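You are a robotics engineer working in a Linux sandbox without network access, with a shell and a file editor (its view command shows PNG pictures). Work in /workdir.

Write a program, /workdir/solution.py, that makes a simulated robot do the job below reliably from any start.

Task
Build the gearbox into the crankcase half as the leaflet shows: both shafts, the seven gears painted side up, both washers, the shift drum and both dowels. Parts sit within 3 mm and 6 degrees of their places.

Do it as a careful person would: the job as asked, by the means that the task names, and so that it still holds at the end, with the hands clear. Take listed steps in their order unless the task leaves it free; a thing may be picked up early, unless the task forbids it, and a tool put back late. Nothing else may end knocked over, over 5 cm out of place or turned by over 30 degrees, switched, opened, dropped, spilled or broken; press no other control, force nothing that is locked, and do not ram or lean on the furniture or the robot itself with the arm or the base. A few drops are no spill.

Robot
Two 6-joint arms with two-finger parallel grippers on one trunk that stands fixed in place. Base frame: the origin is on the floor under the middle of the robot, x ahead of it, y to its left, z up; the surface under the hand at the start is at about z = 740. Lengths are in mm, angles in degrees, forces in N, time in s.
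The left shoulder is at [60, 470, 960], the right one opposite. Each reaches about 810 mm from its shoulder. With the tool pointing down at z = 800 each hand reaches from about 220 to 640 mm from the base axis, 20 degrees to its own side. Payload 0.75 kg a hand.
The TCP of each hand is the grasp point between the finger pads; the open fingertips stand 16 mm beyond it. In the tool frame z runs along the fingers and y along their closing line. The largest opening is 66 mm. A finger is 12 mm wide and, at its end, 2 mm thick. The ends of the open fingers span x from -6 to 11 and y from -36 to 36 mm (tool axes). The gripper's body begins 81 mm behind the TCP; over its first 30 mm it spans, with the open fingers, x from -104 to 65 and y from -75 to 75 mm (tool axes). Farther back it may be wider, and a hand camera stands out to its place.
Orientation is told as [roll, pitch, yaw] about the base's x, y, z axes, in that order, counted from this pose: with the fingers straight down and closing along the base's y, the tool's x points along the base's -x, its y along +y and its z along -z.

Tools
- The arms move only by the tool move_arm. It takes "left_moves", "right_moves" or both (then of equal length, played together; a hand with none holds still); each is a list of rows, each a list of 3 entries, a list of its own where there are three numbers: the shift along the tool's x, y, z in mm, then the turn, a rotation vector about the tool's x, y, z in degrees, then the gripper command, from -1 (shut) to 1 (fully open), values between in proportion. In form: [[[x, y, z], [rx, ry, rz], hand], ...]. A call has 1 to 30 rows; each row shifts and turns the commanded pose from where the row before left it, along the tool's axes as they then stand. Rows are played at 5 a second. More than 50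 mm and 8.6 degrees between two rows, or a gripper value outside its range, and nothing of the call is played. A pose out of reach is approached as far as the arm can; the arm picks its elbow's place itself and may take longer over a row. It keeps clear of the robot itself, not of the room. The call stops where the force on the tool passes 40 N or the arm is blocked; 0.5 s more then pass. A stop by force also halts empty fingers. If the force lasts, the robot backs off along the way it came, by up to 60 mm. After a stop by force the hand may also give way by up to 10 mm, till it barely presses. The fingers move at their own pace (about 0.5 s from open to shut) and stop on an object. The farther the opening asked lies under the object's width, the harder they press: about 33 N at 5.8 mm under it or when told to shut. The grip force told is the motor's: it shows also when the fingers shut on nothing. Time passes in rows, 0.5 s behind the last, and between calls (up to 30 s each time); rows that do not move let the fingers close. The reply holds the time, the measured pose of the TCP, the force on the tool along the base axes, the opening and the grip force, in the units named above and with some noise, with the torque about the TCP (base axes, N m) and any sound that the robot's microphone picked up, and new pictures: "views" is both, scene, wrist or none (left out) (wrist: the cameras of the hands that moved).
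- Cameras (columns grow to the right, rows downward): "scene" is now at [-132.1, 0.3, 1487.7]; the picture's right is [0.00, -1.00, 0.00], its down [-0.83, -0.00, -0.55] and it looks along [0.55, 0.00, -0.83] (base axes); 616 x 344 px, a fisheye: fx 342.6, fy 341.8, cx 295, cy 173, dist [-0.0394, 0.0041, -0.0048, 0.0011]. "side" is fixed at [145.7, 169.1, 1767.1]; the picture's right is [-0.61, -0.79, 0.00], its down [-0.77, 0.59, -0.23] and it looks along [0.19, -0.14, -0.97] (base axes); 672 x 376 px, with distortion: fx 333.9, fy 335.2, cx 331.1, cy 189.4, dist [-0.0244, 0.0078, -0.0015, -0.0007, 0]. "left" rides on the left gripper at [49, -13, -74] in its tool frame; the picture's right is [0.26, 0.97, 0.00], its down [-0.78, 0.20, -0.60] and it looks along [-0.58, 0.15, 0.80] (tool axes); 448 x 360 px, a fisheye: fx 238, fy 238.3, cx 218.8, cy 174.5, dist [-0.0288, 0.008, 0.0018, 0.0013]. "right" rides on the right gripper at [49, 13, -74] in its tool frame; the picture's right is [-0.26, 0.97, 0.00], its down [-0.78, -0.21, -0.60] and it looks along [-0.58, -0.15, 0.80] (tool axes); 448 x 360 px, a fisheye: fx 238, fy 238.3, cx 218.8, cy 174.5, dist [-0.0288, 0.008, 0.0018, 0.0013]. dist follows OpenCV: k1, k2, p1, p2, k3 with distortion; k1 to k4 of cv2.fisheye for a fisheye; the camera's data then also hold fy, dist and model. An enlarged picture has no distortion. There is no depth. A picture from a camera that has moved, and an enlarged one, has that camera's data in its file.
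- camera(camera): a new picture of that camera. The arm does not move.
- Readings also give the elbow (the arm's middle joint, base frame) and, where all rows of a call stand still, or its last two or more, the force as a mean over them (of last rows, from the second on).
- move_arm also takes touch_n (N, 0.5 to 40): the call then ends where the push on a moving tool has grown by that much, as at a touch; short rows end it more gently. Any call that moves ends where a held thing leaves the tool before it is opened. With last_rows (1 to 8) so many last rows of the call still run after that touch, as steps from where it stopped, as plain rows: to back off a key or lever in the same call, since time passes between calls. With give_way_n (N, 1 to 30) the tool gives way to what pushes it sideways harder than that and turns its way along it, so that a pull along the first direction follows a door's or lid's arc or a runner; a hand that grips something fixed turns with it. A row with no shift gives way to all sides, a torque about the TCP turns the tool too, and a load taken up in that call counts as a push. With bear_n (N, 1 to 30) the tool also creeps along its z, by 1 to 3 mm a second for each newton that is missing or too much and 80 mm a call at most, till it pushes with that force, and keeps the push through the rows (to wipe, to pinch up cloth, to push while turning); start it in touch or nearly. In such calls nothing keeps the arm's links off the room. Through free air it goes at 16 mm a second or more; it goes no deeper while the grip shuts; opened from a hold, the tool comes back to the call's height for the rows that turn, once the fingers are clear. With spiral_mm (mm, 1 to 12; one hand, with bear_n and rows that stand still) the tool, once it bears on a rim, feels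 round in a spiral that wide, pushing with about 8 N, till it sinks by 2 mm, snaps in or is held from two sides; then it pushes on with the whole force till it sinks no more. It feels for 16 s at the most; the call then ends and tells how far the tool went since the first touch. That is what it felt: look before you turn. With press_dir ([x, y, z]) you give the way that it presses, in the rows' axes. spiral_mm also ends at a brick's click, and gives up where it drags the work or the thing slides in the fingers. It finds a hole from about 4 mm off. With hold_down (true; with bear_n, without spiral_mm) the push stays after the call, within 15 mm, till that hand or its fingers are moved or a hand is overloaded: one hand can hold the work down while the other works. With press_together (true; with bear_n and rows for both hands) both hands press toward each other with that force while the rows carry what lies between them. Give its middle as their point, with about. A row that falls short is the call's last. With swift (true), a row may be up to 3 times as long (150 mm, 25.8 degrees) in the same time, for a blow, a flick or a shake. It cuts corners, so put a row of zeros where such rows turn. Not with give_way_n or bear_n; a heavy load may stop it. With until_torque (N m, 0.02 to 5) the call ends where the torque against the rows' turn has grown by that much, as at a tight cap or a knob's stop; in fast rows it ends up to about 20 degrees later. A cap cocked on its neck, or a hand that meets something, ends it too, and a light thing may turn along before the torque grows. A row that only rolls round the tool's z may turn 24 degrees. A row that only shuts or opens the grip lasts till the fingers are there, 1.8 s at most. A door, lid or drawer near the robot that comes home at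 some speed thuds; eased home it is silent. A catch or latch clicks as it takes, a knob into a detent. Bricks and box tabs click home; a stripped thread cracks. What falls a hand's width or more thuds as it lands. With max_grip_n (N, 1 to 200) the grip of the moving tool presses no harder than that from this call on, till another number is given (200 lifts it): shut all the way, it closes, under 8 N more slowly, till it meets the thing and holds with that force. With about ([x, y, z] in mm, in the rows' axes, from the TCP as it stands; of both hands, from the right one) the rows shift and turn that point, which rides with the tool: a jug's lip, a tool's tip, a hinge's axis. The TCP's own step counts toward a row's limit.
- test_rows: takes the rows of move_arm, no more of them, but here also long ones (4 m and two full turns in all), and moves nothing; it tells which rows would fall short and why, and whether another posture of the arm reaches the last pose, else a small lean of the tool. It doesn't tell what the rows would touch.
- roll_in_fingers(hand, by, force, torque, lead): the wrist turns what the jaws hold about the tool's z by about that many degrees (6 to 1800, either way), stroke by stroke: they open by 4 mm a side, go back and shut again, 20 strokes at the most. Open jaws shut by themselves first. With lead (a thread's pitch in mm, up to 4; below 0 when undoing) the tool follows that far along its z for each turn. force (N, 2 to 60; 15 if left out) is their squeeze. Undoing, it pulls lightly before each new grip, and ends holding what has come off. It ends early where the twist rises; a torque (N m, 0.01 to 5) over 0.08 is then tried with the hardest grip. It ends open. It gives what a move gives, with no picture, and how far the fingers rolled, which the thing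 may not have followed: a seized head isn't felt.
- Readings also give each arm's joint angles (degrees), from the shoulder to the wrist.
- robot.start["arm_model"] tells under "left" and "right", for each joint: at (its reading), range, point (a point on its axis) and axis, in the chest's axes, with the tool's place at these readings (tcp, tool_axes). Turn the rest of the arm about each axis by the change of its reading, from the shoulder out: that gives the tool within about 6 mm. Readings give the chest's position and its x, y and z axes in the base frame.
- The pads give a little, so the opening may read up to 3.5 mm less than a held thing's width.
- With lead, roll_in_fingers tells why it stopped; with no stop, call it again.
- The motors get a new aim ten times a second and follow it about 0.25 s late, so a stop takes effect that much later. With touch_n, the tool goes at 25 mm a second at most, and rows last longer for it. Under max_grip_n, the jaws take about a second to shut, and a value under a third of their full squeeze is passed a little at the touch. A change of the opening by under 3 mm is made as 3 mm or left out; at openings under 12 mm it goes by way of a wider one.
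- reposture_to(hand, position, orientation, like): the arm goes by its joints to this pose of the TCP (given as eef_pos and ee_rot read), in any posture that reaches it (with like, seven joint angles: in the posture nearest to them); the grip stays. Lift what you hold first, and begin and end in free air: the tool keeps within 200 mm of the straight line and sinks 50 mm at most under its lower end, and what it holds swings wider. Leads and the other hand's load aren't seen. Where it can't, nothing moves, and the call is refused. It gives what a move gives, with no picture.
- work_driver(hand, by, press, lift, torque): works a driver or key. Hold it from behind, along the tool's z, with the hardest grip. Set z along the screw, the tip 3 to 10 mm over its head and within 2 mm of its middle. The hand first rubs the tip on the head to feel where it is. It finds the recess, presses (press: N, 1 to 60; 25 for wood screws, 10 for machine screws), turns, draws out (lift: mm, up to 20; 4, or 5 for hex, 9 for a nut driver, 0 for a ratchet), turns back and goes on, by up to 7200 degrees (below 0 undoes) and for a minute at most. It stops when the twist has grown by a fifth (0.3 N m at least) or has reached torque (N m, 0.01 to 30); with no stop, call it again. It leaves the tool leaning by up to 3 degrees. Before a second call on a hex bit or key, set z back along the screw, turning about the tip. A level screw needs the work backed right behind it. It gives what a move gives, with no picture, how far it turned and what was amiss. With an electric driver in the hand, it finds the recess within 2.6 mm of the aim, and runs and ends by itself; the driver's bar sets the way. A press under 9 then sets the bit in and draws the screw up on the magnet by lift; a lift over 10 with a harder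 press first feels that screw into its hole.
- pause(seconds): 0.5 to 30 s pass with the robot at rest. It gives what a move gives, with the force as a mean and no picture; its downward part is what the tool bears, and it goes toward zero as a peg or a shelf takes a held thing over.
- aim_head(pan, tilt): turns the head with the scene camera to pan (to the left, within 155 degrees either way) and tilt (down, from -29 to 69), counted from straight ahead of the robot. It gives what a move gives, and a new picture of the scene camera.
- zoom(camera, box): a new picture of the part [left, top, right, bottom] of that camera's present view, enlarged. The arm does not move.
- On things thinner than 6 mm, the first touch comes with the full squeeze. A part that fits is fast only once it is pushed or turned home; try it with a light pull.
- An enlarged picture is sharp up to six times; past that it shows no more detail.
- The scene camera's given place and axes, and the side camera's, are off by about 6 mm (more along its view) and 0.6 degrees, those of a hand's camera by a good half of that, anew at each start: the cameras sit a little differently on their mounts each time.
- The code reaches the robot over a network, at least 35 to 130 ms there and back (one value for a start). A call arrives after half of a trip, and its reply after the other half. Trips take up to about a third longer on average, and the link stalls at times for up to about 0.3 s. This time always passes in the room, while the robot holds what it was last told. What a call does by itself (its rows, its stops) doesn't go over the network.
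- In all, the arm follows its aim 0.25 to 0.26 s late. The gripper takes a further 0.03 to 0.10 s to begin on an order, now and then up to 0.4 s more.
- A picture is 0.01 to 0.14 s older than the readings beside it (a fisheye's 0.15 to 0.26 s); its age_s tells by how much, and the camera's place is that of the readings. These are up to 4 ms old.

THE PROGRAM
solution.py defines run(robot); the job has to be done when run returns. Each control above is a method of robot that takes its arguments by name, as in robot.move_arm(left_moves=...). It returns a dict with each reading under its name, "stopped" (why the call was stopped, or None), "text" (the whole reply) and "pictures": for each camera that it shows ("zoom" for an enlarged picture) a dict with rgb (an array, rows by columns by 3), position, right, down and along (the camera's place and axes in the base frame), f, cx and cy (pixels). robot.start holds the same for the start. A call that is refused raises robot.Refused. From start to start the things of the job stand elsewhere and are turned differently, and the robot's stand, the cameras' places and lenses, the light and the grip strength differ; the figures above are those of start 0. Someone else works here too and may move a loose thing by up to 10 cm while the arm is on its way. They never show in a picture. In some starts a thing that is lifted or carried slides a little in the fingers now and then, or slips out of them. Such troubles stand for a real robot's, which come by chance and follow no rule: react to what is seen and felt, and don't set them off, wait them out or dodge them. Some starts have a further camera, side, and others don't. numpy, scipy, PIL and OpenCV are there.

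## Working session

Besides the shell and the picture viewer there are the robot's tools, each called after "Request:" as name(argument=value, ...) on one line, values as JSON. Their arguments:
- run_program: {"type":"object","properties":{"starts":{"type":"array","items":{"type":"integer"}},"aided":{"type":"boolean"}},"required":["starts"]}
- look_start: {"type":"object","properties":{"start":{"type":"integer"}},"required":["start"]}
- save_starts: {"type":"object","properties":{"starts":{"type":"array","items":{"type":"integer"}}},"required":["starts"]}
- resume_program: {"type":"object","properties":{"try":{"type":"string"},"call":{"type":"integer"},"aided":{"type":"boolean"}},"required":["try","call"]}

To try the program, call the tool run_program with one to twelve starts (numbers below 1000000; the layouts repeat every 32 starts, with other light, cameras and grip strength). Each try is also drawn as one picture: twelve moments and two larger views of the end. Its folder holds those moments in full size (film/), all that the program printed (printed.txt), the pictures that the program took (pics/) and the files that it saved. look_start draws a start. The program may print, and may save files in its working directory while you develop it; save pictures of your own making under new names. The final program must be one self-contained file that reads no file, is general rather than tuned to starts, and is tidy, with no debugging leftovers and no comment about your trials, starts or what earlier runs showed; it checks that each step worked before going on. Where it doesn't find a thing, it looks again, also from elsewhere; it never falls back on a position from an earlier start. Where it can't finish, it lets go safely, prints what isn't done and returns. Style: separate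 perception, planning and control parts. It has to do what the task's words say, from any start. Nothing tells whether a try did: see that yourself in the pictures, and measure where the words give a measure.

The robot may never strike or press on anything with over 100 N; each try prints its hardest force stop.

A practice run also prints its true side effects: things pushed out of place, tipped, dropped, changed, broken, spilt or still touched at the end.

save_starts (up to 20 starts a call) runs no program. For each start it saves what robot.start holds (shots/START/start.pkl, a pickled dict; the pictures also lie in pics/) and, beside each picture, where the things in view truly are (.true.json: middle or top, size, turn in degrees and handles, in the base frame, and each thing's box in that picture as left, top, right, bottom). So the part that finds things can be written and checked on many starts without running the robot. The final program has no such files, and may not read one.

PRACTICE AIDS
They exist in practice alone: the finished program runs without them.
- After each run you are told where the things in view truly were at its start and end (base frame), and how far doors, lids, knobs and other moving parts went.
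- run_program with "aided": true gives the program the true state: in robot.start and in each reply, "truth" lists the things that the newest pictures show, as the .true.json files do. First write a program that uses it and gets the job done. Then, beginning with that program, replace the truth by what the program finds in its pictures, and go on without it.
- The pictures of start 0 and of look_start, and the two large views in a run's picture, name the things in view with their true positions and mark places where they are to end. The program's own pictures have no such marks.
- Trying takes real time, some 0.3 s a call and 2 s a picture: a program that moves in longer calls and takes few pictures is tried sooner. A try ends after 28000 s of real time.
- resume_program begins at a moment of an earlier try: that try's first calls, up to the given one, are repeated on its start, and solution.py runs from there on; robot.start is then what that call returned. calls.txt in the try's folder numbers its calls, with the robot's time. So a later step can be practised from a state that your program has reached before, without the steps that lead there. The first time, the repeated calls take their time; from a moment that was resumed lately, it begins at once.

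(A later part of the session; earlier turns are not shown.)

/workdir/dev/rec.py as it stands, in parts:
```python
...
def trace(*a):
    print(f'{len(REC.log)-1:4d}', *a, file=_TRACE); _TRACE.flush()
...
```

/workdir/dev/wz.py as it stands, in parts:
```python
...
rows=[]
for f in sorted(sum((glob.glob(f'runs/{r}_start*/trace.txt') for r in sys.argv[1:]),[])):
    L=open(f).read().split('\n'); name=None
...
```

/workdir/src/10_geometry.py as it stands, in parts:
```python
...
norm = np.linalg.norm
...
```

```bash
cd /workdir && grep -H "TROUBLE" runs/037_start*/trace.txt runs/035_start*/trace.txt | sed 's/runs\///; s/\/trace.txt//' | cut -c1-110; python3 - <<'EOF'
import re,glob,numpy as np
for f in sorted(glob.glob('/workdir/runs/037_start*/trace.txt')):
    F=[(np.linalg.norm([float(x) for x in m.group(2).split()]),m.group(1)) for m in re.finditer(r'(\d+)\s+move .*?F \[(.*?)\]',open(f).read())]
    F.sort(reverse=True); print(f[-22:-10],[(round(a),b) for a,b in F[:3]])
EOF
```

```text
037_start258: 464 TROUBLE holding it left the fingers
037_start258: 466 TROUBLE shift drum it left the fingers
037_start259: 267 TROUBLE holding it left the fingers
037_start259: 269 TROUBLE blue gear it left the fingers
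037_start259: 485 TROUBLE countershaft's washer the fingers did not close on it
037_start259: 615 TROUBLE holding it does not find its way in
037_start259: 628 TROUBLE holding it does not find its way in
037_start260: 364 TROUBLE white gear it is not where it was seen
037_start260: 560 TROUBLE holding it does not find its way in
037_start260: 616 TROUBLE holding it does not find its way in
037_start260: 632 TROUBLE holding it does not find its way in
037_start261: 468 TROUBLE holding it does not find its way in
037_start261: 485 TROUBLE holding it does not find its way in
037_start261: 499 TROUBLE holding it does not find its way in
037_start261: 585 TROUBLE holding it does not find its way in
037_start261: 599 TROUBLE holding it does not find its way in
037_start263: 258 TROUBLE holding it does not find its way in
037_start263: 424 TROUBLE main shaft's washer the fingers did not close on it
037_start263: 529 TROUBLE holding it does not find its way in
037_start263: 550 TROUBLE holding it does not find its way in
037_start263: 566 TROUBLE holding it does not find its way in
037_start263: 585 TROUBLE holding it does not find its way in
037_start264: 112 TROUBLE holding it does not find its way in
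037_start264: 480 TROUBLE holding it left the fingers
037_start264: 482 TROUBLE main shaft's washer it left the fingers
037_start265: 135 TROUBLE red gear it is not where it was seen
037_start265: 420 TROUBLE holding it left the fingers
037_start265: 422 TROUBLE countershaft's washer it left the fingers
037_start265: 592 TROUBLE holding it does not find its way in
035_start234: 134 TROUBLE red gear it is not where it was seen
035_start234: 592 TROUBLE holding it does not find its way in
035_start234: 602 TROUBLE holding it does not find its way in
035_start234: 615 TROUBLE holding it does not find its way in
035_start234: 627 TROUBLE holding it does not find its way in
035_start235: 261 TROUBLE blue gear it is not where it was seen
035_start235: 462 TROUBLE holding it has shifted in the fingers
035_start235: 464 TROUBLE holding it has shifted in the fingers
035_start235: 467 TROUBLE countershaft's washer it has shifted in the fingers
035_start235: 513 TROUBLE countershaft's washer it is not in its seat
035_start235: 606 TROUBLE countershaft's washer it has not come along with the fingertips
035_start235: 673 TROUBLE countershaft's washer it is nowhere to be seen
035_start235: 765 TROUBLE countershaft's washer it has not come along with the fingertips
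035_start239: 127 TROUBLE holding it does not find its way in
035_start239: 418 TROUBLE main shaft's washer it is not where it was seen
035_start241: 331 TROUBLE holding it left the fingers
035_start241: 333 TROUBLE orange gear it left the fingers
035_start242:  99 TROUBLE holding it does not find its way in
035_start242: 121 TROUBLE holding it does not find its way in
035_start242: 347 TROUBLE holding it left the fingers
035_start242: 349 TROUBLE blue gear it left the fingers
037_start256 [(22, '403'), (21, '377'), (20, '379')]
037_start257 [(24, '155'), (24, '153'), (24, '152')]
037_start258 [(23, '361'), (23, '255'), (23, '352')]
037_start259 [(26, '128'), (23, '69'), (23, '36')]
037_start260 [(22, '23'), (21, '28'), (21, '618')]
037_start261 [(28, '406'), (26, '477'), (26, '72')]
037_start262 [(23, '70'), (23, '326'), (23, '406')]
037_start263 [(24, '72'), (24, '73'), (24, '573')]
037_start264 [(21, '208'), (20, '207'), (19, '30')]
037_start265 [(25, '69'), (25, '70'), (24, '385')]
037_start266 [(24, '558'), (24, '324'), (24, '569')]
037_start267 [(24, '148'), (23, '291'), (23, '159')]
```

```bash
cd /workdir && for a in "263 505 610" "261 445 520" "261 565 620" "260 595 650"; do set -- $a; echo "== $1"; awk -v lo=$2 -v hi=$3 '$1>=lo && $1<=hi' runs/037_start$1/trace.txt | grep -v " move " | cut -c1-170; done
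```

```text
== 263
 511 at part 0.2 [-0.91 -0.96 -0.18] [1.2 2.8 1.5]
 512 gripped 34.3 [-1.29 -0.86 -0.1 ] [-1.8 -2.4  2.4]
 515 look right 136 136 [ 2.73 -0.09 -1.55  0.11  0.8   0.06]
 516 held shift drum 166 190 shift [ 0.77 -0.17  0.03] turn [0.37 0.04 0.09] w 34.3
 516 replanned 0.6 [-0.47 -2.2  -0.03 -0.25 -0.36 -0.  ]
 526 over mouth [ 0.37 -0.06 -3.07]
 529 entered 9 [ 0.15 -1.01 -1.  ] [-14.7 -13.9   5. ]
 529 TROUBLE holding it does not find its way in
 532 look right 122 123 [ 2.07 -0.46 -1.37  0.2   0.74 -0.02]
 533 held shift drum 156 192 shift [-0.45  0.01 -0.1 ] turn [ 0.06 -0.46  0.01] w 34.3
 533 replanned 0.6 [-0.09 -0.07 -0.05  0.46 -0.1   0.  ]
 547 over mouth [-0.36 -0.13 -5.8 ]
 550 entered 9 [-1.1  -1.81 -1.23] [3.4 2.1 6.8]
 550 TROUBLE holding it does not find its way in
 553 look right 135 135 [ 3.81 -0.06 -2.26  0.05  1.24  0.04]
 554 held shift drum 166 195 shift [-0.45  0.25 -0.11] turn [ 0.01 -0.51 -0.  ] w 34.3
 554 replanned 0.6 [-0.27 -0.11 -0.06  0.51 -0.05  0.  ]
 564 over mouth [-0.13  0.39 -3.44]
 566 entered 9 [-1.44 -2.21 -1.08] [ 6.2  6.3 10.5]
 566 TROUBLE holding it does not find its way in
 569 look right 132 133 [ 3.34  0.16 -1.88  0.03  1.01  0.04]
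 570 held shift drum 176 193 shift [-2.62 -0.63 -0.98] turn [ 0.38 -2.74  0.08] w 34.3
 570 replanned 0.7 [ 0.15 -0.41 -0.58  2.69 -0.63  0.03]
 582 over mouth [-0.15  0.13 -4.33]
 585 entered 9 [ 0.5  -0.3  -1.05] [-5.4 -4.1  6.2]
 585 TROUBLE holding it does not find its way in
 588 look right 138 138 [ 3.33  0.02 -1.71  0.02  0.97  0.06]
 589 held shift drum 178 193 shift [-0.06 -0.09  0.08] turn [-0.01 -0.06 -0.  ] w 34.3
 589 replanned 0.6 [ 0.09 -0.05  0.09  0.06  0.    0.  ]
 602 over mouth [-0.73 -0.21 -4.14]
 604 entered 0 [-1.43  1.42  5.87] [-0.4 -0.4  1.1]
 610 down 1.4 [-2.09  1.14 -1.38] [5.6 1.9 6.8]
== 261
 445 seated countershaft's washer 40 40 0.48 [-0.06  0.18  0.81] [-0.  0.  1.]
 445 plan shift drum right 0.2 0.6 lean 13 14 57 0.0 
 447 look right 19 19 [ 1.23  5.01 -2.33 -0.42  0.06  0.03]
 448 measure shift drum 73 101 183 203 0.92 [ -97.32 -307.6   740.97] [-0. -0.  1.] moved [0.08 0.64 0.9 ]
 454 at part -0.7 [-0.25 -0.4   0.75] [2.5 1.  3.7]
 455 gripped 34.2 [-0.15 -0.3   0.95] [ 2.5 -0.3  7.4]
 458 look right 148 148 [ 2.03 -0.69 -1.06  0.25  0.66  0.02]
 459 held shift drum 164 197 shift [-0.09 -0.33  0.25] turn [ 0.46 -0.11  0.11] w 34.1
 459 replanned 0.6 [-0.24 -0.17 -0.68 -0.13 -0.47 -0.  ]
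 466 over mouth [-0.08  0.02 -2.42]
 468 entered 9 [-2.12 -2.08 -0.84] [2.3 2.3 8.5]
 468 TROUBLE holding it does not find its way in
 471 look right 131 131 [ 2.56 -0.44 -1.53  0.18  0.83 -0.02]
 472 held shift drum 158 191 shift [-1.07 -0.07 -0.31] turn [ 0.1  -1.16  0.01] w 34.1
 472 replanned 0.6 [-0.06 -0.23 -0.14  1.15 -0.2   0.01]
 482 over mouth [-0.38 -0.11 -4.21]
 485 entered 9 [-1.02 -1.74 -0.92] [-5.4 -6.4  6.3]
 485 TROUBLE holding it does not find its way in
 488 look right 145 145 [ 1.31 -0.8  -0.93  0.23  0.43  0.  ]
 489 held shift drum 159 189 shift [-0.05  0.2  -0.01] turn [-0.02 -0.04 -0.  ] w 34.1
 489 replanned 0.6 [-0.18  0.02  0.    0.04  0.01  0.  ]
 497 over mouth [ 0.39  0.05 -2.73]
 499 entered 9 [-1.01 -0.03 -0.72] [-5.2 -5.   6.6]
 499 TROUBLE holding it does not find its way in
 502 look right 135 135 [ 1.93 -0.89 -1.18  0.24  0.65  0.01]
 503 held shift drum 162 189 shift [-0.09 -0.03  0.02] turn [-0.01 -0.07 -0.  ] w 34.1
 503 replanned 0.6 [ 0.04 -0.    0.04  0.07  0.01  0.  ]
 516 over mouth [ 0.81 -0.31 -5.1 ]
 518 entered 0 [1.06 0.25 3.53] [-16.9 -13.3  -3.2]
== 261
 565 look right 43 45 [ 5.53  2.57 -3.12 -0.39 -0.22 -0.4 ]
 566 measure right dowel 66 98 108 113 0.89 [-170.66   82.86  741.04] [ 0. -0.  1.] moved [-0.14 -0.03  1.01]
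 571 at part -0.1 [-0.44 -1.55  0.11] [ -7.6 -17.6   1.9]
 572 gripped 8.5 [-0.54 -1.65  0.61] [ -6.9 -17.2   2.3]
 574 look right 99 117 [-0.69  0.19 -1.13  0.19 -0.24 -0.15]
 575 held right dowel 84 97 shift [-0.1   0.23 -0.9 ] turn [ 0.06 -0.37 -0.02] w 8.5
 575 replanned 0.4 [ 1.55  1.45 -1.49 -0.22  0.27  0.  ]
 582 over mouth [ 0.12  0.12 -4.7 ]
 585 entered 9 [-0.4  -1.36 -0.31] [-6.  -6.3 15.3]
 585 TROUBLE holding it does not find its way in
 588 look right 103 115 [ 0.02  0.51 -0.32  0.01 -0.11 -0.12]
 589 held right dowel 88 101 shift [ 0.27 -0.14 -0.13] turn [-0.03  1.17  0.01] w 8.5
 589 replanned 0.4 [-0.28 -0.09 -0.01  0.88 -0.78 -0.  ]
 597 over mouth [-0.01  0.04 -3.49]
 599 entered 9 [-1.52 -0.68 -1.09] [-1.2 -1.6  9.9]
 599 TROUBLE holding it does not find its way in
 602 look right 94 113 [ 0.04 -0.09 -1.17  0.2  -0.2  -0.08]
 603 held right dowel 90 101 shift [ 0.03  0.1  -0.08] turn [ 0.02 -0.02 -0.01] w 8.5
 603 replanned 0.4 [ 0.13 -0.02 -0.07 -0.    0.03  0.  ]
 610 over mouth [ 0.19  0.4  -3.94]
 612 entered 0 [ 0.21 -1.28  3.44] [-4.2 -1.8  2.8]
== 260
 595 look left 137 190 [-0.38 -0.37  0.53  0.1  -0.    0.26]
 596 measure left dowel 50 75 88 89 0.9 [-66.83 180.98 740.98] [ 0. -0.  1.] moved [1.03 0.53 0.96]
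 600 at part -1.7 [ 1.43 -1.25  1.69] [-8.1  8.6  2.9]
 601 gripped 8.5 [ 0.9  -0.62  1.49] [-4.4  6.1  2.8]
 603 look left 87 95 [ 0.16  0.   -0.02 -0.02  0.16  0.02]
 604 held left dowel 74 85 shift [ 0.51 -0.07 -1.1 ] turn [-0.13 -0.77 -0.  ] w 8.5
 604 replanned 0.1 [ 0.01  0.19 -2.65  0.9   0.92 -0.  ]
 613 over mouth [-0.45 -0.17 -1.76]
 616 entered 9 [-0.25  0.27 -0.65] [-3.6  3.8 12.8]
 616 TROUBLE holding it does not find its way in
 619 look left 84 94 [ 0.87  0.62  0.4  -0.3   0.19 -0.1 ]
 620 held left dowel 86 93 shift [ 1.14  0.1  -0.46] turn [ 0.22  4.75 -0.01] w 8.5
 620 replanned 0.2 [-0.76  0.59 -0.28 -3.5  -3.23  0.  ]
 630 over mouth [-0.02  0.04 -5.24]
 632 entered 9 [-1.14  1.19 -1.44] [-0.6  1.9 10. ]
 632 TROUBLE holding it does not find its way in
 635 look left 95 108 [ 0.19  0.74 -0.17 -0.2   0.12 -0.04]
 636 held left dowel 86 96 shift [0.12 0.03 0.08] turn [-0.19 -0.16  0.01] w 8.5
 636 replanned 0.0 [ 0.17 -0.1   0.08  0.    0.25 -0.  ]
 645 over mouth [ 0.14 -0.11 -1.73]
 648 entered 0 [ 0.37 -0.12  6.59] [-6.   7.5  5.5]
```

Request:
run_program(starts=[268,269,270,271,272,273,274,275,276,277,278,279])

```text
start 268: the program ran to its end; ended at 985 s after 679 calls; force stops 0; side effects: none; picture: runs/038_start268/film.png
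truly, at the start (base frame, mm): main shaft middle [550.0, -155.0, 803.0], turned 90.0 degrees; countershaft middle [500.0, -205.0, 795.0], turned 90.0 degrees; red marked gear middle [559.0, 273.0, 748.0], turned -91.0 degrees; yellow marked gear middle [469.0, 288.0, 748.0], turned 89.0 degrees; green marked gear middle [416.0, 221.0, 748.0], turned 91.0 degrees; blue marked gear middle [304.0, 135.0, 748.0], turned -133.0 degrees; white marked gear middle [363.0, 228.0, 748.0], turned 79.0 degrees; orange marked gear middle [279.0, 201.0, 748.0], turned 122.0 degrees; purple marked gear middle [312.0, 1.0, 748.0], turned -77.0 degrees; thrust washer middle [320.0, -130.0, 741.0], turned 84.0 degrees; case dowel middle [601.0, -239.0, 750.0], turned 24.0 degrees; thrust washer middle [384.0, -270.0, 741.0], turned 100.0 degrees; case dowel middle [337.0, -85.0, 750.0], turned -153.0 degrees; shift drum middle [613.0, -72.0, 757.0], turned -97.0 degrees; yellow bullet plug middle [374.0, -336.0, 746.0], turned 0.0 degrees; red bullet plug middle [302.0, -336.0, 746.0], turned 0.0 degrees
truly, at the end (base frame, mm): main shaft middle [465.0, 34.0, 825.0], turned 166.0 degrees; countershaft middle [465.0, -5.0, 817.0], turned 134.0 degrees; red marked gear middle [465.0, -5.0, 792.0], turned -33.0 degrees; yellow marked gear middle [465.0, -5.0, 808.0], turned 43.0 degrees; green marked gear middle [465.0, -5.0, 823.0], turned 140.0 degrees; blue marked gear middle [465.0, -5.0, 838.0], turned 162.0 degrees; white marked gear middle [465.0, 34.0, 807.0], turned 88.0 degrees; orange marked gear middle [465.0, 34.0, 823.0], turned 151.0 degrees; purple marked gear middle [465.0, 34.0, 838.0], turned -91.0 degrees; thrust washer middle [465.0, -5.0, 846.0], turned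 50.0 degrees; case dowel middle [397.0, -77.0, 804.0], turned 59.0 degrees; thrust washer middle [465.0, 34.0, 846.0], turned 135.0 degrees; case dowel middle [404.0, 138.0, 804.0], turned -133.0 degrees; shift drum middle [503.0, -44.0, 813.0], turned 21.0 degrees; white bullet plug middle [338.0, -366.0, 746.0], turned 0.0 degrees; red bullet plug middle [302.0, -336.0, 746.0], turned 0.0 degrees
red gear: the fingers met something on their way down
The gearbox is built.
calls 680 real 1441 cpu 196 MB 283

start 269: the program ran to its end; ended at 799 s after 536 calls; force stops 0; side effects: none; picture: runs/038_start269/film.png
truly, at the start (base frame, mm): main shaft middle [550.0, -155.0, 803.0], turned 90.0 degrees; countershaft middle [500.0, -205.0, 795.0], turned 90.0 degrees; red marked gear middle [551.0, 264.0, 748.0], turned 59.0 degrees; yellow marked gear middle [462.0, 294.0, 748.0], turned -174.0 degrees; green marked gear middle [331.0, 173.0, 748.0], turned 101.0 degrees; blue marked gear middle [372.0, 267.0, 748.0], turned 96.0 degrees; white marked gear middle [329.0, 86.0, 748.0], turned 37.0 degrees; orange marked gear middle [452.0, 207.0, 748.0], turned 164.0 degrees; purple marked gear middle [323.0, 25.0, 748.0], turned -95.0 degrees; thrust washer middle [297.0, -147.0, 745.0], turned 82.0 degrees; case dowel middle [302.0, -65.0, 750.0], turned -108.0 degrees; thrust washer middle [312.0, -224.0, 741.0], turned 103.0 degrees; case dowel middle [368.0, -260.0, 750.0], turned 20.0 degrees; shift drum middle [480.0, -256.0, 785.0], turned 167.0 degrees; yellow bullet plug middle [374.0, -336.0, 746.0], turned 0.0 degrees; red bullet plug middle [302.0, -336.0, 746.0], turned 0.0 degrees
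truly, at the end (base frame, mm): main shaft middle [465.0, 34.0, 825.0], turned 166.0 degrees; countershaft middle [465.0, -5.0, 817.0], turned 100.0 degrees; red marked gear middle [465.0, -5.0, 792.0], turned 13.0 degrees; yellow marked gear middle [465.0, -5.0, 808.0], turned -48.0 degrees; green marked gear middle [465.0, -4.0, 823.0], turned 24.0 degrees; blue marked gear middle [465.0, -5.0, 838.0], turned -143.0 degrees; white marked gear middle [465.0, 34.0, 807.0], turned 12.0 degrees; orange marked gear middle [465.0, 34.0, 823.0], turned 174.0 degrees; purple marked gear middle [465.0, 34.0, 838.0], turned -127.0 degrees; thrust washer middle [465.0, 35.0, 846.0], turned -40.0 degrees; case dowel middle [404.0, 138.0, 804.0], turned -91.0 degrees; thrust washer middle [465.0, -4.0, 846.0], turned 96.0 degrees; case dowel middle [397.0, -77.0, 804.0], turned 25.0 degrees; shift drum middle [503.0, -44.0, 813.0], turned 68.0 degrees; white bullet plug middle [338.0, -366.0, 746.0], turned 0.0 degrees; red bullet plug middle [302.0, -336.0, 746.0], turned 0.0 degrees
green gear: it left the fingers
The gearbox is built.
calls 537 real 1178 cpu 158 MB 287

start 270: the program ran to its end; ended at 838 s after 550 calls; force stops 0; side effects: none; picture: runs/038_start270/film.png
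truly, at the start (base frame, mm): main shaft middle [500.0, -305.0, 803.0], turned 90.0 degrees; countershaft middle [450.0, -355.0, 795.0], turned 90.0 degrees; red marked gear middle [534.0, 103.0, 748.0], turned 82.0 degrees; yellow marked gear middle [448.0, 126.0, 748.0], turned 89.0 degrees; green marked gear middle [302.0, 119.0, 748.0], turned -161.0 degrees; blue marked gear middle [240.0, 17.0, 748.0], turned -77.0 degrees; white marked gear middle [370.0, 83.0, 748.0], turned 167.0 degrees; orange marked gear middle [277.0, -133.0, 748.0], turned 42.0 degrees; purple marked gear middle [264.0, -205.0, 748.0], turned -166.0 degrees; thrust washer middle [264.0, -278.0, 741.0], turned 119.0 degrees; case dowel middle [272.0, -389.0, 750.0], turned 17.0 degrees; thrust washer middle [329.0, -421.0, 741.0], turned 96.0 degrees; case dowel middle [297.0, -42.0, 750.0], turned 80.0 degrees; shift drum middle [402.0, -256.0, 786.0], turned -159.0 degrees; gearbox leaflet middle [657.0, -173.0, 873.0], turned -83.0 degrees; yellow bullet plug middle [324.0, -486.0, 746.0], turned 0.0 degrees
truly, at the end (base frame, mm): main shaft middle [415.0, -116.0, 825.0], turned 104.0 degrees; countershaft middle [415.0, -155.0, 817.0], turned 163.0 degrees; red marked gear middle [415.0, -155.0, 792.0], turned 70.0 degrees; yellow marked gear middle [415.0, -155.0, 808.0], turned 77.0 degrees; green marked gear middle [415.0, -155.0, 823.0], turned -176.0 degrees; blue marked gear middle [415.0, -155.0, 838.0], turned -8.0 degrees; white marked gear middle [415.0, -116.0, 807.0], turned -178.0 degrees; orange marked gear middle [415.0, -116.0, 822.0], turned 92.0 degrees; purple marked gear middle [415.0, -116.0, 837.0], turned -129.0 degrees; thrust washer middle [415.0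, -155.0, 846.0], turned 84.0 degrees; case dowel middle [354.0, -12.0, 804.0], turned 45.0 degrees; thrust washer middle [415.0, -116.0, 846.0], turned 108.0 degrees; case dowel middle [347.0, -227.0, 804.0], turned 11.0 degrees; shift drum middle [453.0, -194.0, 813.0], turned -75.0 degrees; white bullet plug middle [288.0, -516.0, 746.0], turned 0.0 degrees; red bullet plug middle [252.0, -486.0, 746.0], turned 0.0 degrees
red gear: it is not where it was seen
yellow gear: it left the fingers
The gearbox is built.
calls 551 real 1291 cpu 194 MB 288

start 271: the program ran to its end; ended at 900 s after 597 calls; force stops 0; side effects: none; picture: runs/038_start271/film.png
truly, at the start (base frame, mm): main shaft middle [550.0, -305.0, 803.0], turned 90.0 degrees; countershaft middle [500.0, -355.0, 795.0], turned 90.0 degrees; red marked gear middle [550.0, 80.0, 748.0], turned 90.0 degrees; yellow marked gear middle [461.0, 129.0, 748.0], turned -13.0 degrees; green marked gear middle [373.0, 79.0, 748.0], turned -159.0 degrees; blue marked gear middle [343.0, 154.0, 748.0], turned 173.0 degrees; white marked gear middle [329.0, 12.0, 748.0], turned -163.0 degrees; orange marked gear middle [301.0, -144.0, 748.0], turned 141.0 degrees; purple marked gear middle [305.0, -234.0, 748.0], turned 143.0 degrees; thrust washer middle [335.0, -297.0, 748.0], turned 100.0 degrees; case dowel middle [298.0, -408.0, 750.0], turned 111.0 degrees; thrust washer middle [327.0, -355.0, 747.0], turned 95.0 degrees; case dowel middle [616.0, -337.0, 750.0], turned 167.0 degrees; shift drum middle [382.0, -420.0, 785.0], turned -149.0 degrees; yellow bullet plug middle [374.0, -486.0, 746.0], turned 0.0 degrees; red bullet plug middle [302.0, -486.0, 746.0], turned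 0.0 degrees
truly, at the end (base frame, mm): main shaft middle [465.0, -116.0, 825.0], turned 121.0 degrees; countershaft middle [465.0, -155.0, 817.0], turned 160.0 degrees; red marked gear middle [465.0, -155.0, 792.0], turned 100.0 degrees; yellow marked gear middle [465.0, -155.0, 807.0], turned 50.0 degrees; green marked gear middle [465.0, -155.0, 823.0], turned -174.0 degrees; blue marked gear middle [465.0, -155.0, 838.0], turned 163.0 degrees; white marked gear middle [465.0, -116.0, 807.0], turned -110.0 degrees; orange marked gear middle [465.0, -116.0, 822.0], turned 162.0 degrees; purple marked gear middle [466.0, -116.0, 837.0], turned 178.0 degrees; thrust washer middle [465.0, -116.0, 846.0], turned 145.0 degrees; case dowel middle [397.0, -227.0, 804.0], turned 132.0 degrees; thrust washer middle [465.0, -155.0, 846.0], turned 102.0 degrees; case dowel middle [404.0, -12.0, 804.0], turned -138.0 degrees; shift drum middle [503.0, -194.0, 813.0], turned -140.0 degrees; red bullet plug middle [302.0, -486.0, 746.0], turned 0.0 degrees; white bullet plug middle [338.0, -516.0, 746.0], turned 0.0 degrees
red gear: it is not where it was seen
The gearbox is built.
calls 598 real 1367 cpu 194 MB 281

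start 272: the program ran to its end; ended at 999 s after 635 calls; force stops 0; side effects: none; picture: runs/038_start272/film.png
truly, at the start (base frame, mm): main shaft middle [550.0, -255.0, 803.0], turned 90.0 degrees; countershaft middle [500.0, -305.0, 795.0], turned 90.0 degrees; red marked gear middle [552.0, 123.0, 748.0], turned 91.0 degrees; yellow marked gear middle [440.0, 164.0, 748.0], turned 90.0 degrees; green marked gear middle [525.0, 193.0, 748.0], turned 5.0 degrees; blue marked gear middle [418.0, 99.0, 748.0], turned 1.0 degrees; white marked gear middle [295.0, 162.0, 748.0], turned -33.0 degrees; orange marked gear middle [309.0, 100.0, 748.0], turned 147.0 degrees; purple marked gear middle [322.0, -60.0, 748.0], turned 123.0 degrees; thrust washer middle [300.0, -251.0, 745.0], turned 86.0 degrees; case dowel middle [283.0, -135.0, 750.0], turned 148.0 degrees; thrust washer middle [347.0, -344.0, 741.0], turned 61.0 degrees; case dowel middle [565.0, -201.0, 750.0], turned 122.0 degrees; shift drum middle [350.0, -157.0, 785.0], turned -115.0 degrees; gearbox leaflet middle [700.0, -82.0, 873.0], turned -91.0 degrees; red bullet plug middle [302.0, -436.0, 746.0], turned 0.0 degrees
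truly, at the end (base frame, mm): main shaft middle [465.0, -66.0, 825.0], turned 109.0 degrees; countershaft middle [465.0, -105.0, 817.0], turned 148.0 degrees; red marked gear middle [465.0, -105.0, 792.0], turned 151.0 degrees; yellow marked gear middle [465.0, -105.0, 807.0], turned -167.0 degrees; green marked gear middle [465.0, -105.0, 823.0], turned 95.0 degrees; blue marked gear middle [465.0, -105.0, 838.0], turned 151.0 degrees; white marked gear middle [465.0, -66.0, 807.0], turned 140.0 degrees; orange marked gear middle [465.0, -66.0, 823.0], turned 162.0 degrees; purple marked gear middle [465.0, -66.0, 838.0], turned -152.0 degrees; thrust washer middle [465.0, -105.0, 846.0], turned 44.0 degrees; case dowel middle [404.0, 38.0, 804.0], turned 129.0 degrees; thrust washer middle [465.0, -66.0, 846.0], turned 61.0 degrees; case dowel middle [397.0, -177.0, 804.0], turned 2.0 degrees; shift drum middle [503.0, -144.0, 813.0], turned -155.0 degrees; white bullet plug middle [338.0, -466.0, 746.0], turned 0.0 degrees; red bullet plug middle [302.0, -436.0, 746.0], turned 0.0 degrees
The gearbox is built.
calls 636 real 1363 cpu 172 MB 279

start 273: the program ran to its end; ended at 964 s after 652 calls; force stops 0; side effects: none; picture: runs/038_start273/film.png
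truly, at the start (base frame, mm): main shaft middle [550.0, -155.0, 803.0], turned 90.0 degrees; countershaft middle [500.0, -205.0, 795.0], turned 90.0 degrees; red marked gear middle [556.0, 270.0, 748.0], turned 100.0 degrees; yellow marked gear middle [467.0, 284.0, 748.0], turned 93.0 degrees; green marked gear middle [351.0, 279.0, 748.0], turned -96.0 degrees; blue marked gear middle [323.0, 141.0, 748.0], turned -26.0 degrees; white marked gear middle [292.0, 209.0, 748.0], turned 165.0 degrees; orange marked gear middle [451.0, 216.0, 748.0], turned 167.0 degrees; purple marked gear middle [326.0, -53.0, 748.0], turned 58.0 degrees; thrust washer middle [343.0, -130.0, 741.0], turned 92.0 degrees; case dowel middle [580.0, -66.0, 750.0], turned -144.0 degrees; thrust washer middle [325.0, -249.0, 741.0], turned 84.0 degrees; case dowel middle [284.0, 44.0, 750.0], turned 60.0 degrees; shift drum middle [279.0, -183.0, 785.0], turned -144.0 degrees; yellow bullet plug middle [374.0, -336.0, 746.0], turned 0.0 degrees; red bullet plug middle [302.0, -336.0, 746.0], turned 0.0 degrees
truly, at the end (base frame, mm): main shaft middle [465.0, 34.0, 825.0], turned 171.0 degrees; countershaft middle [465.0, -5.0, 817.0], turned 125.0 degrees; red marked gear middle [465.0, -5.0, 792.0], turned 66.0 degrees; yellow marked gear middle [465.0, -5.0, 807.0], turned 68.0 degrees; green marked gear middle [465.0, -4.0, 823.0], turned 24.0 degrees; blue marked gear middle [465.0, -5.0, 838.0], turned -80.0 degrees; white marked gear middle [465.0, 34.0, 807.0], turned -175.0 degrees; orange marked gear middle [465.0, 35.0, 823.0], turned 162.0 degrees; purple marked gear middle [465.0, 34.0, 838.0], turned 7.0 degrees; thrust washer middle [465.0, -4.0, 846.0], turned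 53.0 degrees; case dowel middle [397.0, -77.0, 804.0], turned -80.0 degrees; thrust washer middle [465.0, 34.0, 846.0], turned -1.0 degrees; case dowel middle [404.0, 138.0, 804.0], turned 56.0 degrees; shift drum middle [503.0, -44.0, 813.0], turned 95.0 degrees; white bullet plug middle [338.0, -366.0, 746.0], turned 0.0 degrees; red bullet plug middle [302.0, -336.0, 746.0], turned 0.0 degrees
main shaft's washer: it is not where it was seen
The gearbox is built.
calls 653 real 1395 cpu 191 MB 283

start 274: the program ran to its end; ended at 1013 s after 626 calls; force stops 0; side effects: none; picture: runs/038_start274/film.png
truly, at the start (base frame, mm): main shaft middle [550.0, -205.0, 803.0], turned 90.0 degrees; countershaft middle [500.0, -255.0, 795.0], turned 90.0 degrees; red marked gear middle [521.0, 154.0, 748.0], turned 178.0 degrees; yellow marked gear middle [420.0, 222.0, 748.0], turned -10.0 degrees; green marked gear middle [582.0, 228.0, 748.0], turned -33.0 degrees; blue marked gear middle [317.0, 183.0, 748.0], turned -107.0 degrees; white marked gear middle [287.0, 130.0, 748.0], turned 3.0 degrees; orange marked gear middle [282.0, -16.0, 748.0], turned 58.0 degrees; purple marked gear middle [352.0, -23.0, 748.0], turned -81.0 degrees; thrust washer middle [321.0, -159.0, 741.0], turned 113.0 degrees; case dowel middle [278.0, -324.0, 750.0], turned -44.0 degrees; thrust washer middle [339.0, -293.0, 741.0], turned 120.0 degrees; case dowel middle [339.0, -68.0, 750.0], turned -90.0 degrees; shift drum middle [298.0, -167.0, 785.0], turned 134.0 degrees; yellow bullet plug middle [374.0, -386.0, 746.0], turned 0.0 degrees; red bullet plug middle [302.0, -386.0, 746.0], turned 0.0 degrees
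truly, at the end (base frame, mm): main shaft middle [465.0, -16.0, 825.0], turned 113.0 degrees; countershaft middle [465.0, -55.0, 817.0], turned 148.0 degrees; red marked gear middle [465.0, -55.0, 792.0], turned -93.0 degrees; yellow marked gear middle [465.0, -55.0, 808.0], turned -16.0 degrees; green marked gear middle [465.0, -55.0, 823.0], turned -70.0 degrees; blue marked gear middle [465.0, -55.0, 838.0], turned -21.0 degrees; white marked gear middle [465.0, -16.0, 807.0], turned 13.0 degrees; orange marked gear middle [465.0, -16.0, 822.0], turned 54.0 degrees; purple marked gear middle [465.0, -16.0, 837.0], turned -21.0 degrees; thrust washer middle [465.0, -55.0, 846.0], turned 103.0 degrees; case dowel middle [397.0, -127.0, 804.0], turned -38.0 degrees; thrust washer middle [465.0, -16.0, 846.0], turned 120.0 degrees; case dowel middle [404.0, 88.0, 804.0], turned -105.0 degrees; shift drum middle [503.0, -94.0, 813.0], turned -156.0 degrees; white bullet plug middle [338.0, -416.0, 746.0], turned 0.0 degrees; red bullet plug middle [302.0, -386.0, 746.0], turned 0.0 degrees
yellow gear: it is not where it was seen
The gearbox is built.
calls 627 real 1557 cpu 240 MB 280

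start 275: the program ran to its end; ended at 909 s after 583 calls; force stops 0; side effects: none; picture: runs/038_start275/film.png
truly, at the start (base frame, mm): main shaft middle [550.0, -205.0, 803.0], turned 90.0 degrees; countershaft middle [500.0, -255.0, 795.0], turned 90.0 degrees; red marked gear middle [595.0, 195.0, 748.0], turned 162.0 degrees; yellow marked gear middle [469.0, 203.0, 748.0], turned 32.0 degrees; green marked gear middle [394.0, 170.0, 748.0], turned -12.0 degrees; blue marked gear middle [363.0, 238.0, 748.0], turned 84.0 degrees; white marked gear middle [300.0, 36.0, 748.0], turned -30.0 degrees; orange marked gear middle [330.0, -146.0, 748.0], turned 62.0 degrees; purple marked gear middle [301.0, 138.0, 748.0], turned 60.0 degrees; thrust washer middle [336.0, -201.0, 748.0], turned 96.0 degrees; case dowel middle [307.0, -63.0, 750.0], turned -150.0 degrees; thrust washer middle [311.0, -258.0, 745.0], turned 111.0 degrees; case dowel middle [643.0, -268.0, 750.0], turned 148.0 degrees; shift drum middle [419.0, -334.0, 785.0], turned -168.0 degrees; yellow bullet plug middle [374.0, -386.0, 746.0], turned 0.0 degrees; red bullet plug middle [302.0, -386.0, 746.0], turned 0.0 degrees
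truly, at the end (base frame, mm): main shaft middle [465.0, -16.0, 825.0], turned 109.0 degrees; countershaft middle [465.0, -55.0, 817.0], turned 145.0 degrees; red marked gear middle [465.0, -55.0, 792.0], turned 130.0 degrees; yellow marked gear middle [465.0, -55.0, 808.0], turned -39.0 degrees; green marked gear middle [465.0, -55.0, 823.0], turned 52.0 degrees; blue marked gear middle [465.0, -55.0, 838.0], turned -151.0 degrees; white marked gear middle [465.0, -16.0, 807.0], turned -11.0 degrees; orange marked gear middle [465.0, -16.0, 823.0], turned 91.0 degrees; purple marked gear middle [465.0, -16.0, 838.0], turned 0.0 degrees; thrust washer middle [465.0, -16.0, 846.0], turned 110.0 degrees; case dowel middle [404.0, 88.0, 804.0], turned -144.0 degrees; thrust washer middle [465.0, -55.0, 846.0], turned -88.0 degrees; case dowel middle [397.0, -127.0, 804.0], turned 176.0 degrees; shift drum middle [503.0, -94.0, 813.0], turned -83.0 degrees; white bullet plug middle [338.0, -416.0, 746.0], turned 0.0 degrees; red bullet plug middle [302.0, -386.0, 746.0], turned 0.0 degrees
red gear: it is not where it was seen
yellow gear: it left the fingers
The gearbox is built.
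calls 584 real 1372 cpu 195 MB 279

start 276: the program ran to its end; ended at 980 s after 597 calls; force stops 0; side effects: none; picture: runs/038_start276/film.png
truly, at the start (base frame, mm): main shaft middle [550.0, -155.0, 803.0], turned 90.0 degrees; countershaft middle [500.0, -205.0, 795.0], turned 90.0 degrees; red marked gear middle [553.0, 275.0, 748.0], turned 87.0 degrees; yellow marked gear middle [477.0, 257.0, 748.0], turned 88.0 degrees; green marked gear middle [370.0, 244.0, 748.0], turned 87.0 degrees; blue marked gear middle [273.0, 169.0, 748.0], turned 32.0 degrees; white marked gear middle [333.0, 158.0, 748.0], turned -130.0 degrees; orange marked gear middle [338.0, -32.0, 748.0], turned 18.0 degrees; purple marked gear middle [267.0, 51.0, 748.0], turned -38.0 degrees; thrust washer middle [291.0, -115.0, 741.0], turned 67.0 degrees; case dowel middle [374.0, -284.0, 750.0], turned -9.0 degrees; thrust washer middle [325.0, -241.0, 741.0], turned 84.0 degrees; case dowel middle [282.0, -225.0, 750.0], turned -168.0 degrees; shift drum middle [579.0, -258.0, 785.0], turned -41.0 degrees; red bullet plug middle [302.0, -336.0, 746.0], turned 0.0 degrees; yellow bullet plug middle [374.0, -336.0, 746.0], turned 0.0 degrees
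truly, at the end (base frame, mm): main shaft middle [465.0, 34.0, 825.0], turned 167.0 degrees; countershaft middle [465.0, -5.0, 817.0], turned 129.0 degrees; red marked gear middle [465.0, -5.0, 792.0], turned 42.0 degrees; yellow marked gear middle [465.0, -4.0, 808.0], turned 34.0 degrees; green marked gear middle [465.0, -4.0, 823.0], turned -173.0 degrees; blue marked gear middle [465.0, -4.0, 838.0], turned -165.0 degrees; white marked gear middle [465.0, 34.0, 807.0], turned -155.0 degrees; orange marked gear middle [465.0, 34.0, 823.0], turned -40.0 degrees; purple marked gear middle [465.0, 34.0, 838.0], turned -23.0 degrees; thrust washer middle [465.0, 34.0, 846.0], turned 94.0 degrees; case dowel middle [397.0, -77.0, 804.0], turned 22.0 degrees; thrust washer middle [465.0, -4.0, 846.0], turned 99.0 degrees; case dowel middle [404.0, 138.0, 804.0], turned -67.0 degrees; shift drum middle [503.0, -44.0, 813.0], turned 33.0 degrees; white bullet plug middle [338.0, -366.0, 746.0], turned 0.0 degrees; red bullet plug middle [302.0, -336.0, 746.0], turned 0.0 degrees
blue gear: it is not where it was seen
orange gear: it left the fingers
The gearbox is built.
calls 598 real 1481 cpu 215 MB 286

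start 277: the program ran to its end; ended at 835 s after 425 calls; force stops 0; side effects: none; picture: runs/038_start277/film.png
truly, at the start (base frame, mm): main shaft middle [600.0, -255.0, 803.0], turned 90.0 degrees; countershaft middle [550.0, -305.0, 795.0], turned 90.0 degrees; red marked gear middle [626.0, 156.0, 748.0], turned 110.0 degrees; yellow marked gear middle [535.0, 185.0, 748.0], turned 90.0 degrees; green marked gear middle [487.0, 120.0, 748.0], turned 90.0 degrees; blue marked gear middle [413.0, 141.0, 748.0], turned -58.0 degrees; white marked gear middle [373.0, 64.0, 748.0], turned -7.0 degrees; orange marked gear middle [360.0, -97.0, 748.0], turned 160.0 degrees; purple marked gear middle [373.0, -14.0, 748.0], turned -134.0 degrees; thrust washer middle [362.0, -249.0, 745.0], turned 98.0 degrees; case dowel middle [411.0, -387.0, 750.0], turned -172.0 degrees; thrust washer middle [372.0, -298.0, 748.0], turned 93.0 degrees; case dowel middle [585.0, -355.0, 750.0], turned 129.0 degrees; shift drum middle [360.0, -186.0, 785.0], turned -83.0 degrees; red bullet plug middle [352.0, -436.0, 746.0], turned 0.0 degrees; yellow bullet plug middle [424.0, -436.0, 746.0], turned 0.0 degrees
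truly, at the end (base frame, mm): main shaft middle [470.0, -28.0, 789.0], turned 179.0 degrees; countershaft middle [550.0, -305.0, 795.0], turned 90.0 degrees; red marked gear middle [626.0, 156.0, 748.0], turned 110.0 degrees; yellow marked gear middle [535.0, 185.0, 748.0], turned 90.0 degrees; green marked gear middle [487.0, 120.0, 748.0], turned 90.0 degrees; blue marked gear middle [413.0, 141.0, 748.0], turned -58.0 degrees; white marked gear middle [373.0, 64.0, 748.0], turned -7.0 degrees; orange marked gear middle [360.0, -97.0, 748.0], turned 160.0 degrees; purple marked gear middle [386.0, -47.0, 748.0], turned -104.0 degrees; thrust washer middle [362.0, -249.0, 745.0], turned 98.0 degrees; case dowel middle [411.0, -387.0, 750.0], turned -172.0 degrees; thrust washer middle [372.0, -298.0, 748.0], turned 93.0 degrees; case dowel middle [585.0, -355.0, 750.0], turned 129.0 degrees; shift drum middle [360.0, -186.0, 785.0], turned -83.0 degrees; red bullet plug middle [352.0, -436.0, 746.0], turned 0.0 degrees; white bullet plug middle [388.0, -466.0, 746.0], turned 0.0 degrees
main shaft: it is not in its seat
main shaft: there is no way to take it
Not fitted: main shaft, countershaft, red gear, yellow gear, green gear, blue gear, white gear, orange gear, purple gear, main shaft's washer, countershaft's washer, shift drum, left dowel, right dowel
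calls 426 real 1534 cpu 352 MB 299

start 278: the program ran to its end; ended at 1587 s after 797 calls; force stops 0; side effects: none; picture: runs/038_start278/film.png
truly, at the start (base frame, mm): main shaft middle [600.0, -255.0, 803.0], turned 90.0 degrees; countershaft middle [550.0, -305.0, 795.0], turned 90.0 degrees; red marked gear middle [621.0, 157.0, 748.0], turned 107.0 degrees; yellow marked gear middle [527.0, 161.0, 748.0], turned 118.0 degrees; green marked gear middle [434.0, 192.0, 748.0], turned 130.0 degrees; blue marked gear middle [358.0, 159.0, 748.0], turned -115.0 degrees; white marked gear middle [320.0, -127.0, 748.0], turned -49.0 degrees; orange marked gear middle [379.0, -9.0, 748.0], turned 58.0 degrees; purple marked gear middle [398.0, -111.0, 748.0], turned -179.0 degrees; thrust washer middle [364.0, -209.0, 741.0], turned 120.0 degrees; case dowel middle [439.0, 139.0, 750.0], turned 65.0 degrees; thrust washer middle [363.0, -295.0, 746.0], turned 73.0 degrees; case dowel middle [441.0, -353.0, 750.0], turned 12.0 degrees; shift drum middle [371.0, -376.0, 785.0], turned 118.0 degrees; yellow bullet plug middle [424.0, -436.0, 746.0], turned 0.0 degrees; red bullet plug middle [352.0, -436.0, 746.0], turned 0.0 degrees
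truly, at the end (base frame, mm): main shaft middle [515.0, -66.0, 825.0], turned 103.0 degrees; countershaft middle [515.0, -105.0, 817.0], turned 149.0 degrees; red marked gear middle [515.0, -105.0, 792.0], turned 92.0 degrees; yellow marked gear middle [515.0, -105.0, 808.0], turned 112.0 degrees; green marked gear middle [515.0, -105.0, 823.0], turned 152.0 degrees; blue marked gear middle [515.0, -105.0, 838.0], turned 156.0 degrees; white marked gear middle [515.0, -66.0, 807.0], turned -49.0 degrees; orange marked gear middle [515.0, -66.0, 823.0], turned 98.0 degrees; purple marked gear middle [515.0, -66.0, 838.0], turned -118.0 degrees; thrust washer middle [515.0, -66.0, 846.0], turned 106.0 degrees; thrust washer middle [364.0, -95.0, 754.0], turned 56.0 degrees; case dowel middle [441.0, -353.0, 750.0], turned 12.0 degrees; shift drum middle [371.0, -376.0, 785.0], turned 118.0 degrees; red bullet plug middle [352.0, -436.0, 746.0], turned 0.0 degrees; white bullet plug middle [388.0, -466.0, 746.0], turned 0.0 degrees; yellow bullet plug middle [424.0, -436.0, 746.0], turned 0.0 degrees
main shaft's washer: it has shifted in the fingers
main shaft's washer: it is nowhere to be seen
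countershaft's washer: a pose was out of reach
countershaft's washer: a pose was out of reach
countershaft's washer: a pose was out of reach
countershaft's washer: it cannot be taken as planned
countershaft's washer: a pose was out of reach
countershaft's washer: a pose was out of reach
countershaft's washer: it is not where it was seen
countershaft's washer: it is not where it was seen
Not fitted: countershaft's washer, shift drum, left dowel, right dowel
calls 798 real 2095 cpu 549 MB 523

start 279: the program ran to its end; ended at 849 s after 575 calls; force stops 0; side effects: none; picture: runs/038_start279/film.png
truly, at the start (base frame, mm): main shaft middle [550.0, -355.0, 803.0], turned 90.0 degrees; countershaft middle [500.0, -405.0, 795.0], turned 90.0 degrees; red marked gear middle [564.0, 22.0, 748.0], turned 77.0 degrees; yellow marked gear middle [442.0, 28.0, 748.0], turned 165.0 degrees; green marked gear middle [372.0, 102.0, 748.0], turned 159.0 degrees; blue marked gear middle [301.0, 71.0, 748.0], turned -158.0 degrees; white marked gear middle [312.0, -298.0, 748.0], turned -22.0 degrees; orange marked gear middle [295.0, -29.0, 748.0], turned 83.0 degrees; purple marked gear middle [305.0, -94.0, 748.0], turned 133.0 degrees; thrust washer middle [293.0, -356.0, 741.0], turned 92.0 degrees; case dowel middle [342.0, -228.0, 750.0], turned 68.0 degrees; thrust washer middle [332.0, -400.0, 748.0], turned 90.0 degrees; case dowel middle [314.0, -164.0, 750.0], turned 116.0 degrees; shift drum middle [348.0, -389.0, 785.0], turned -29.0 degrees; red bullet plug middle [303.0, -536.0, 746.0], turned 0.0 degrees; yellow bullet plug middle [375.0, -536.0, 746.0], turned 0.0 degrees
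truly, at the end (base frame, mm): main shaft middle [465.0, -166.0, 825.0], turned 111.0 degrees; countershaft middle [465.0, -204.0, 817.0], turned 166.0 degrees; red marked gear middle [465.0, -204.0, 792.0], turned 42.0 degrees; yellow marked gear middle [465.0, -204.0, 808.0], turned 145.0 degrees; green marked gear middle [465.0, -204.0, 823.0], turned 149.0 degrees; blue marked gear middle [465.0, -205.0, 838.0], turned -157.0 degrees; white marked gear middle [465.0, -165.0, 807.0], turned -12.0 degrees; orange marked gear middle [465.0, -165.0, 823.0], turned 98.0 degrees; purple marked gear middle [465.0, -166.0, 838.0], turned 153.0 degrees; thrust washer middle [464.0, -166.0, 846.0], turned 136.0 degrees; case dowel middle [397.0, -277.0, 804.0], turned 94.0 degrees; thrust washer middle [465.0, -204.0, 846.0], turned -160.0 degrees; case dowel middle [404.0, -62.0, 804.0], turned 98.0 degrees; shift drum middle [503.0, -244.0, 813.0], turned -33.0 degrees; red bullet plug middle [303.0, -536.0, 746.0], turned 0.0 degrees; white bullet plug middle [339.0, -566.0, 746.0], turned 0.0 degrees
The gearbox is built.
calls 576 real 1254 cpu 167 MB 282
```

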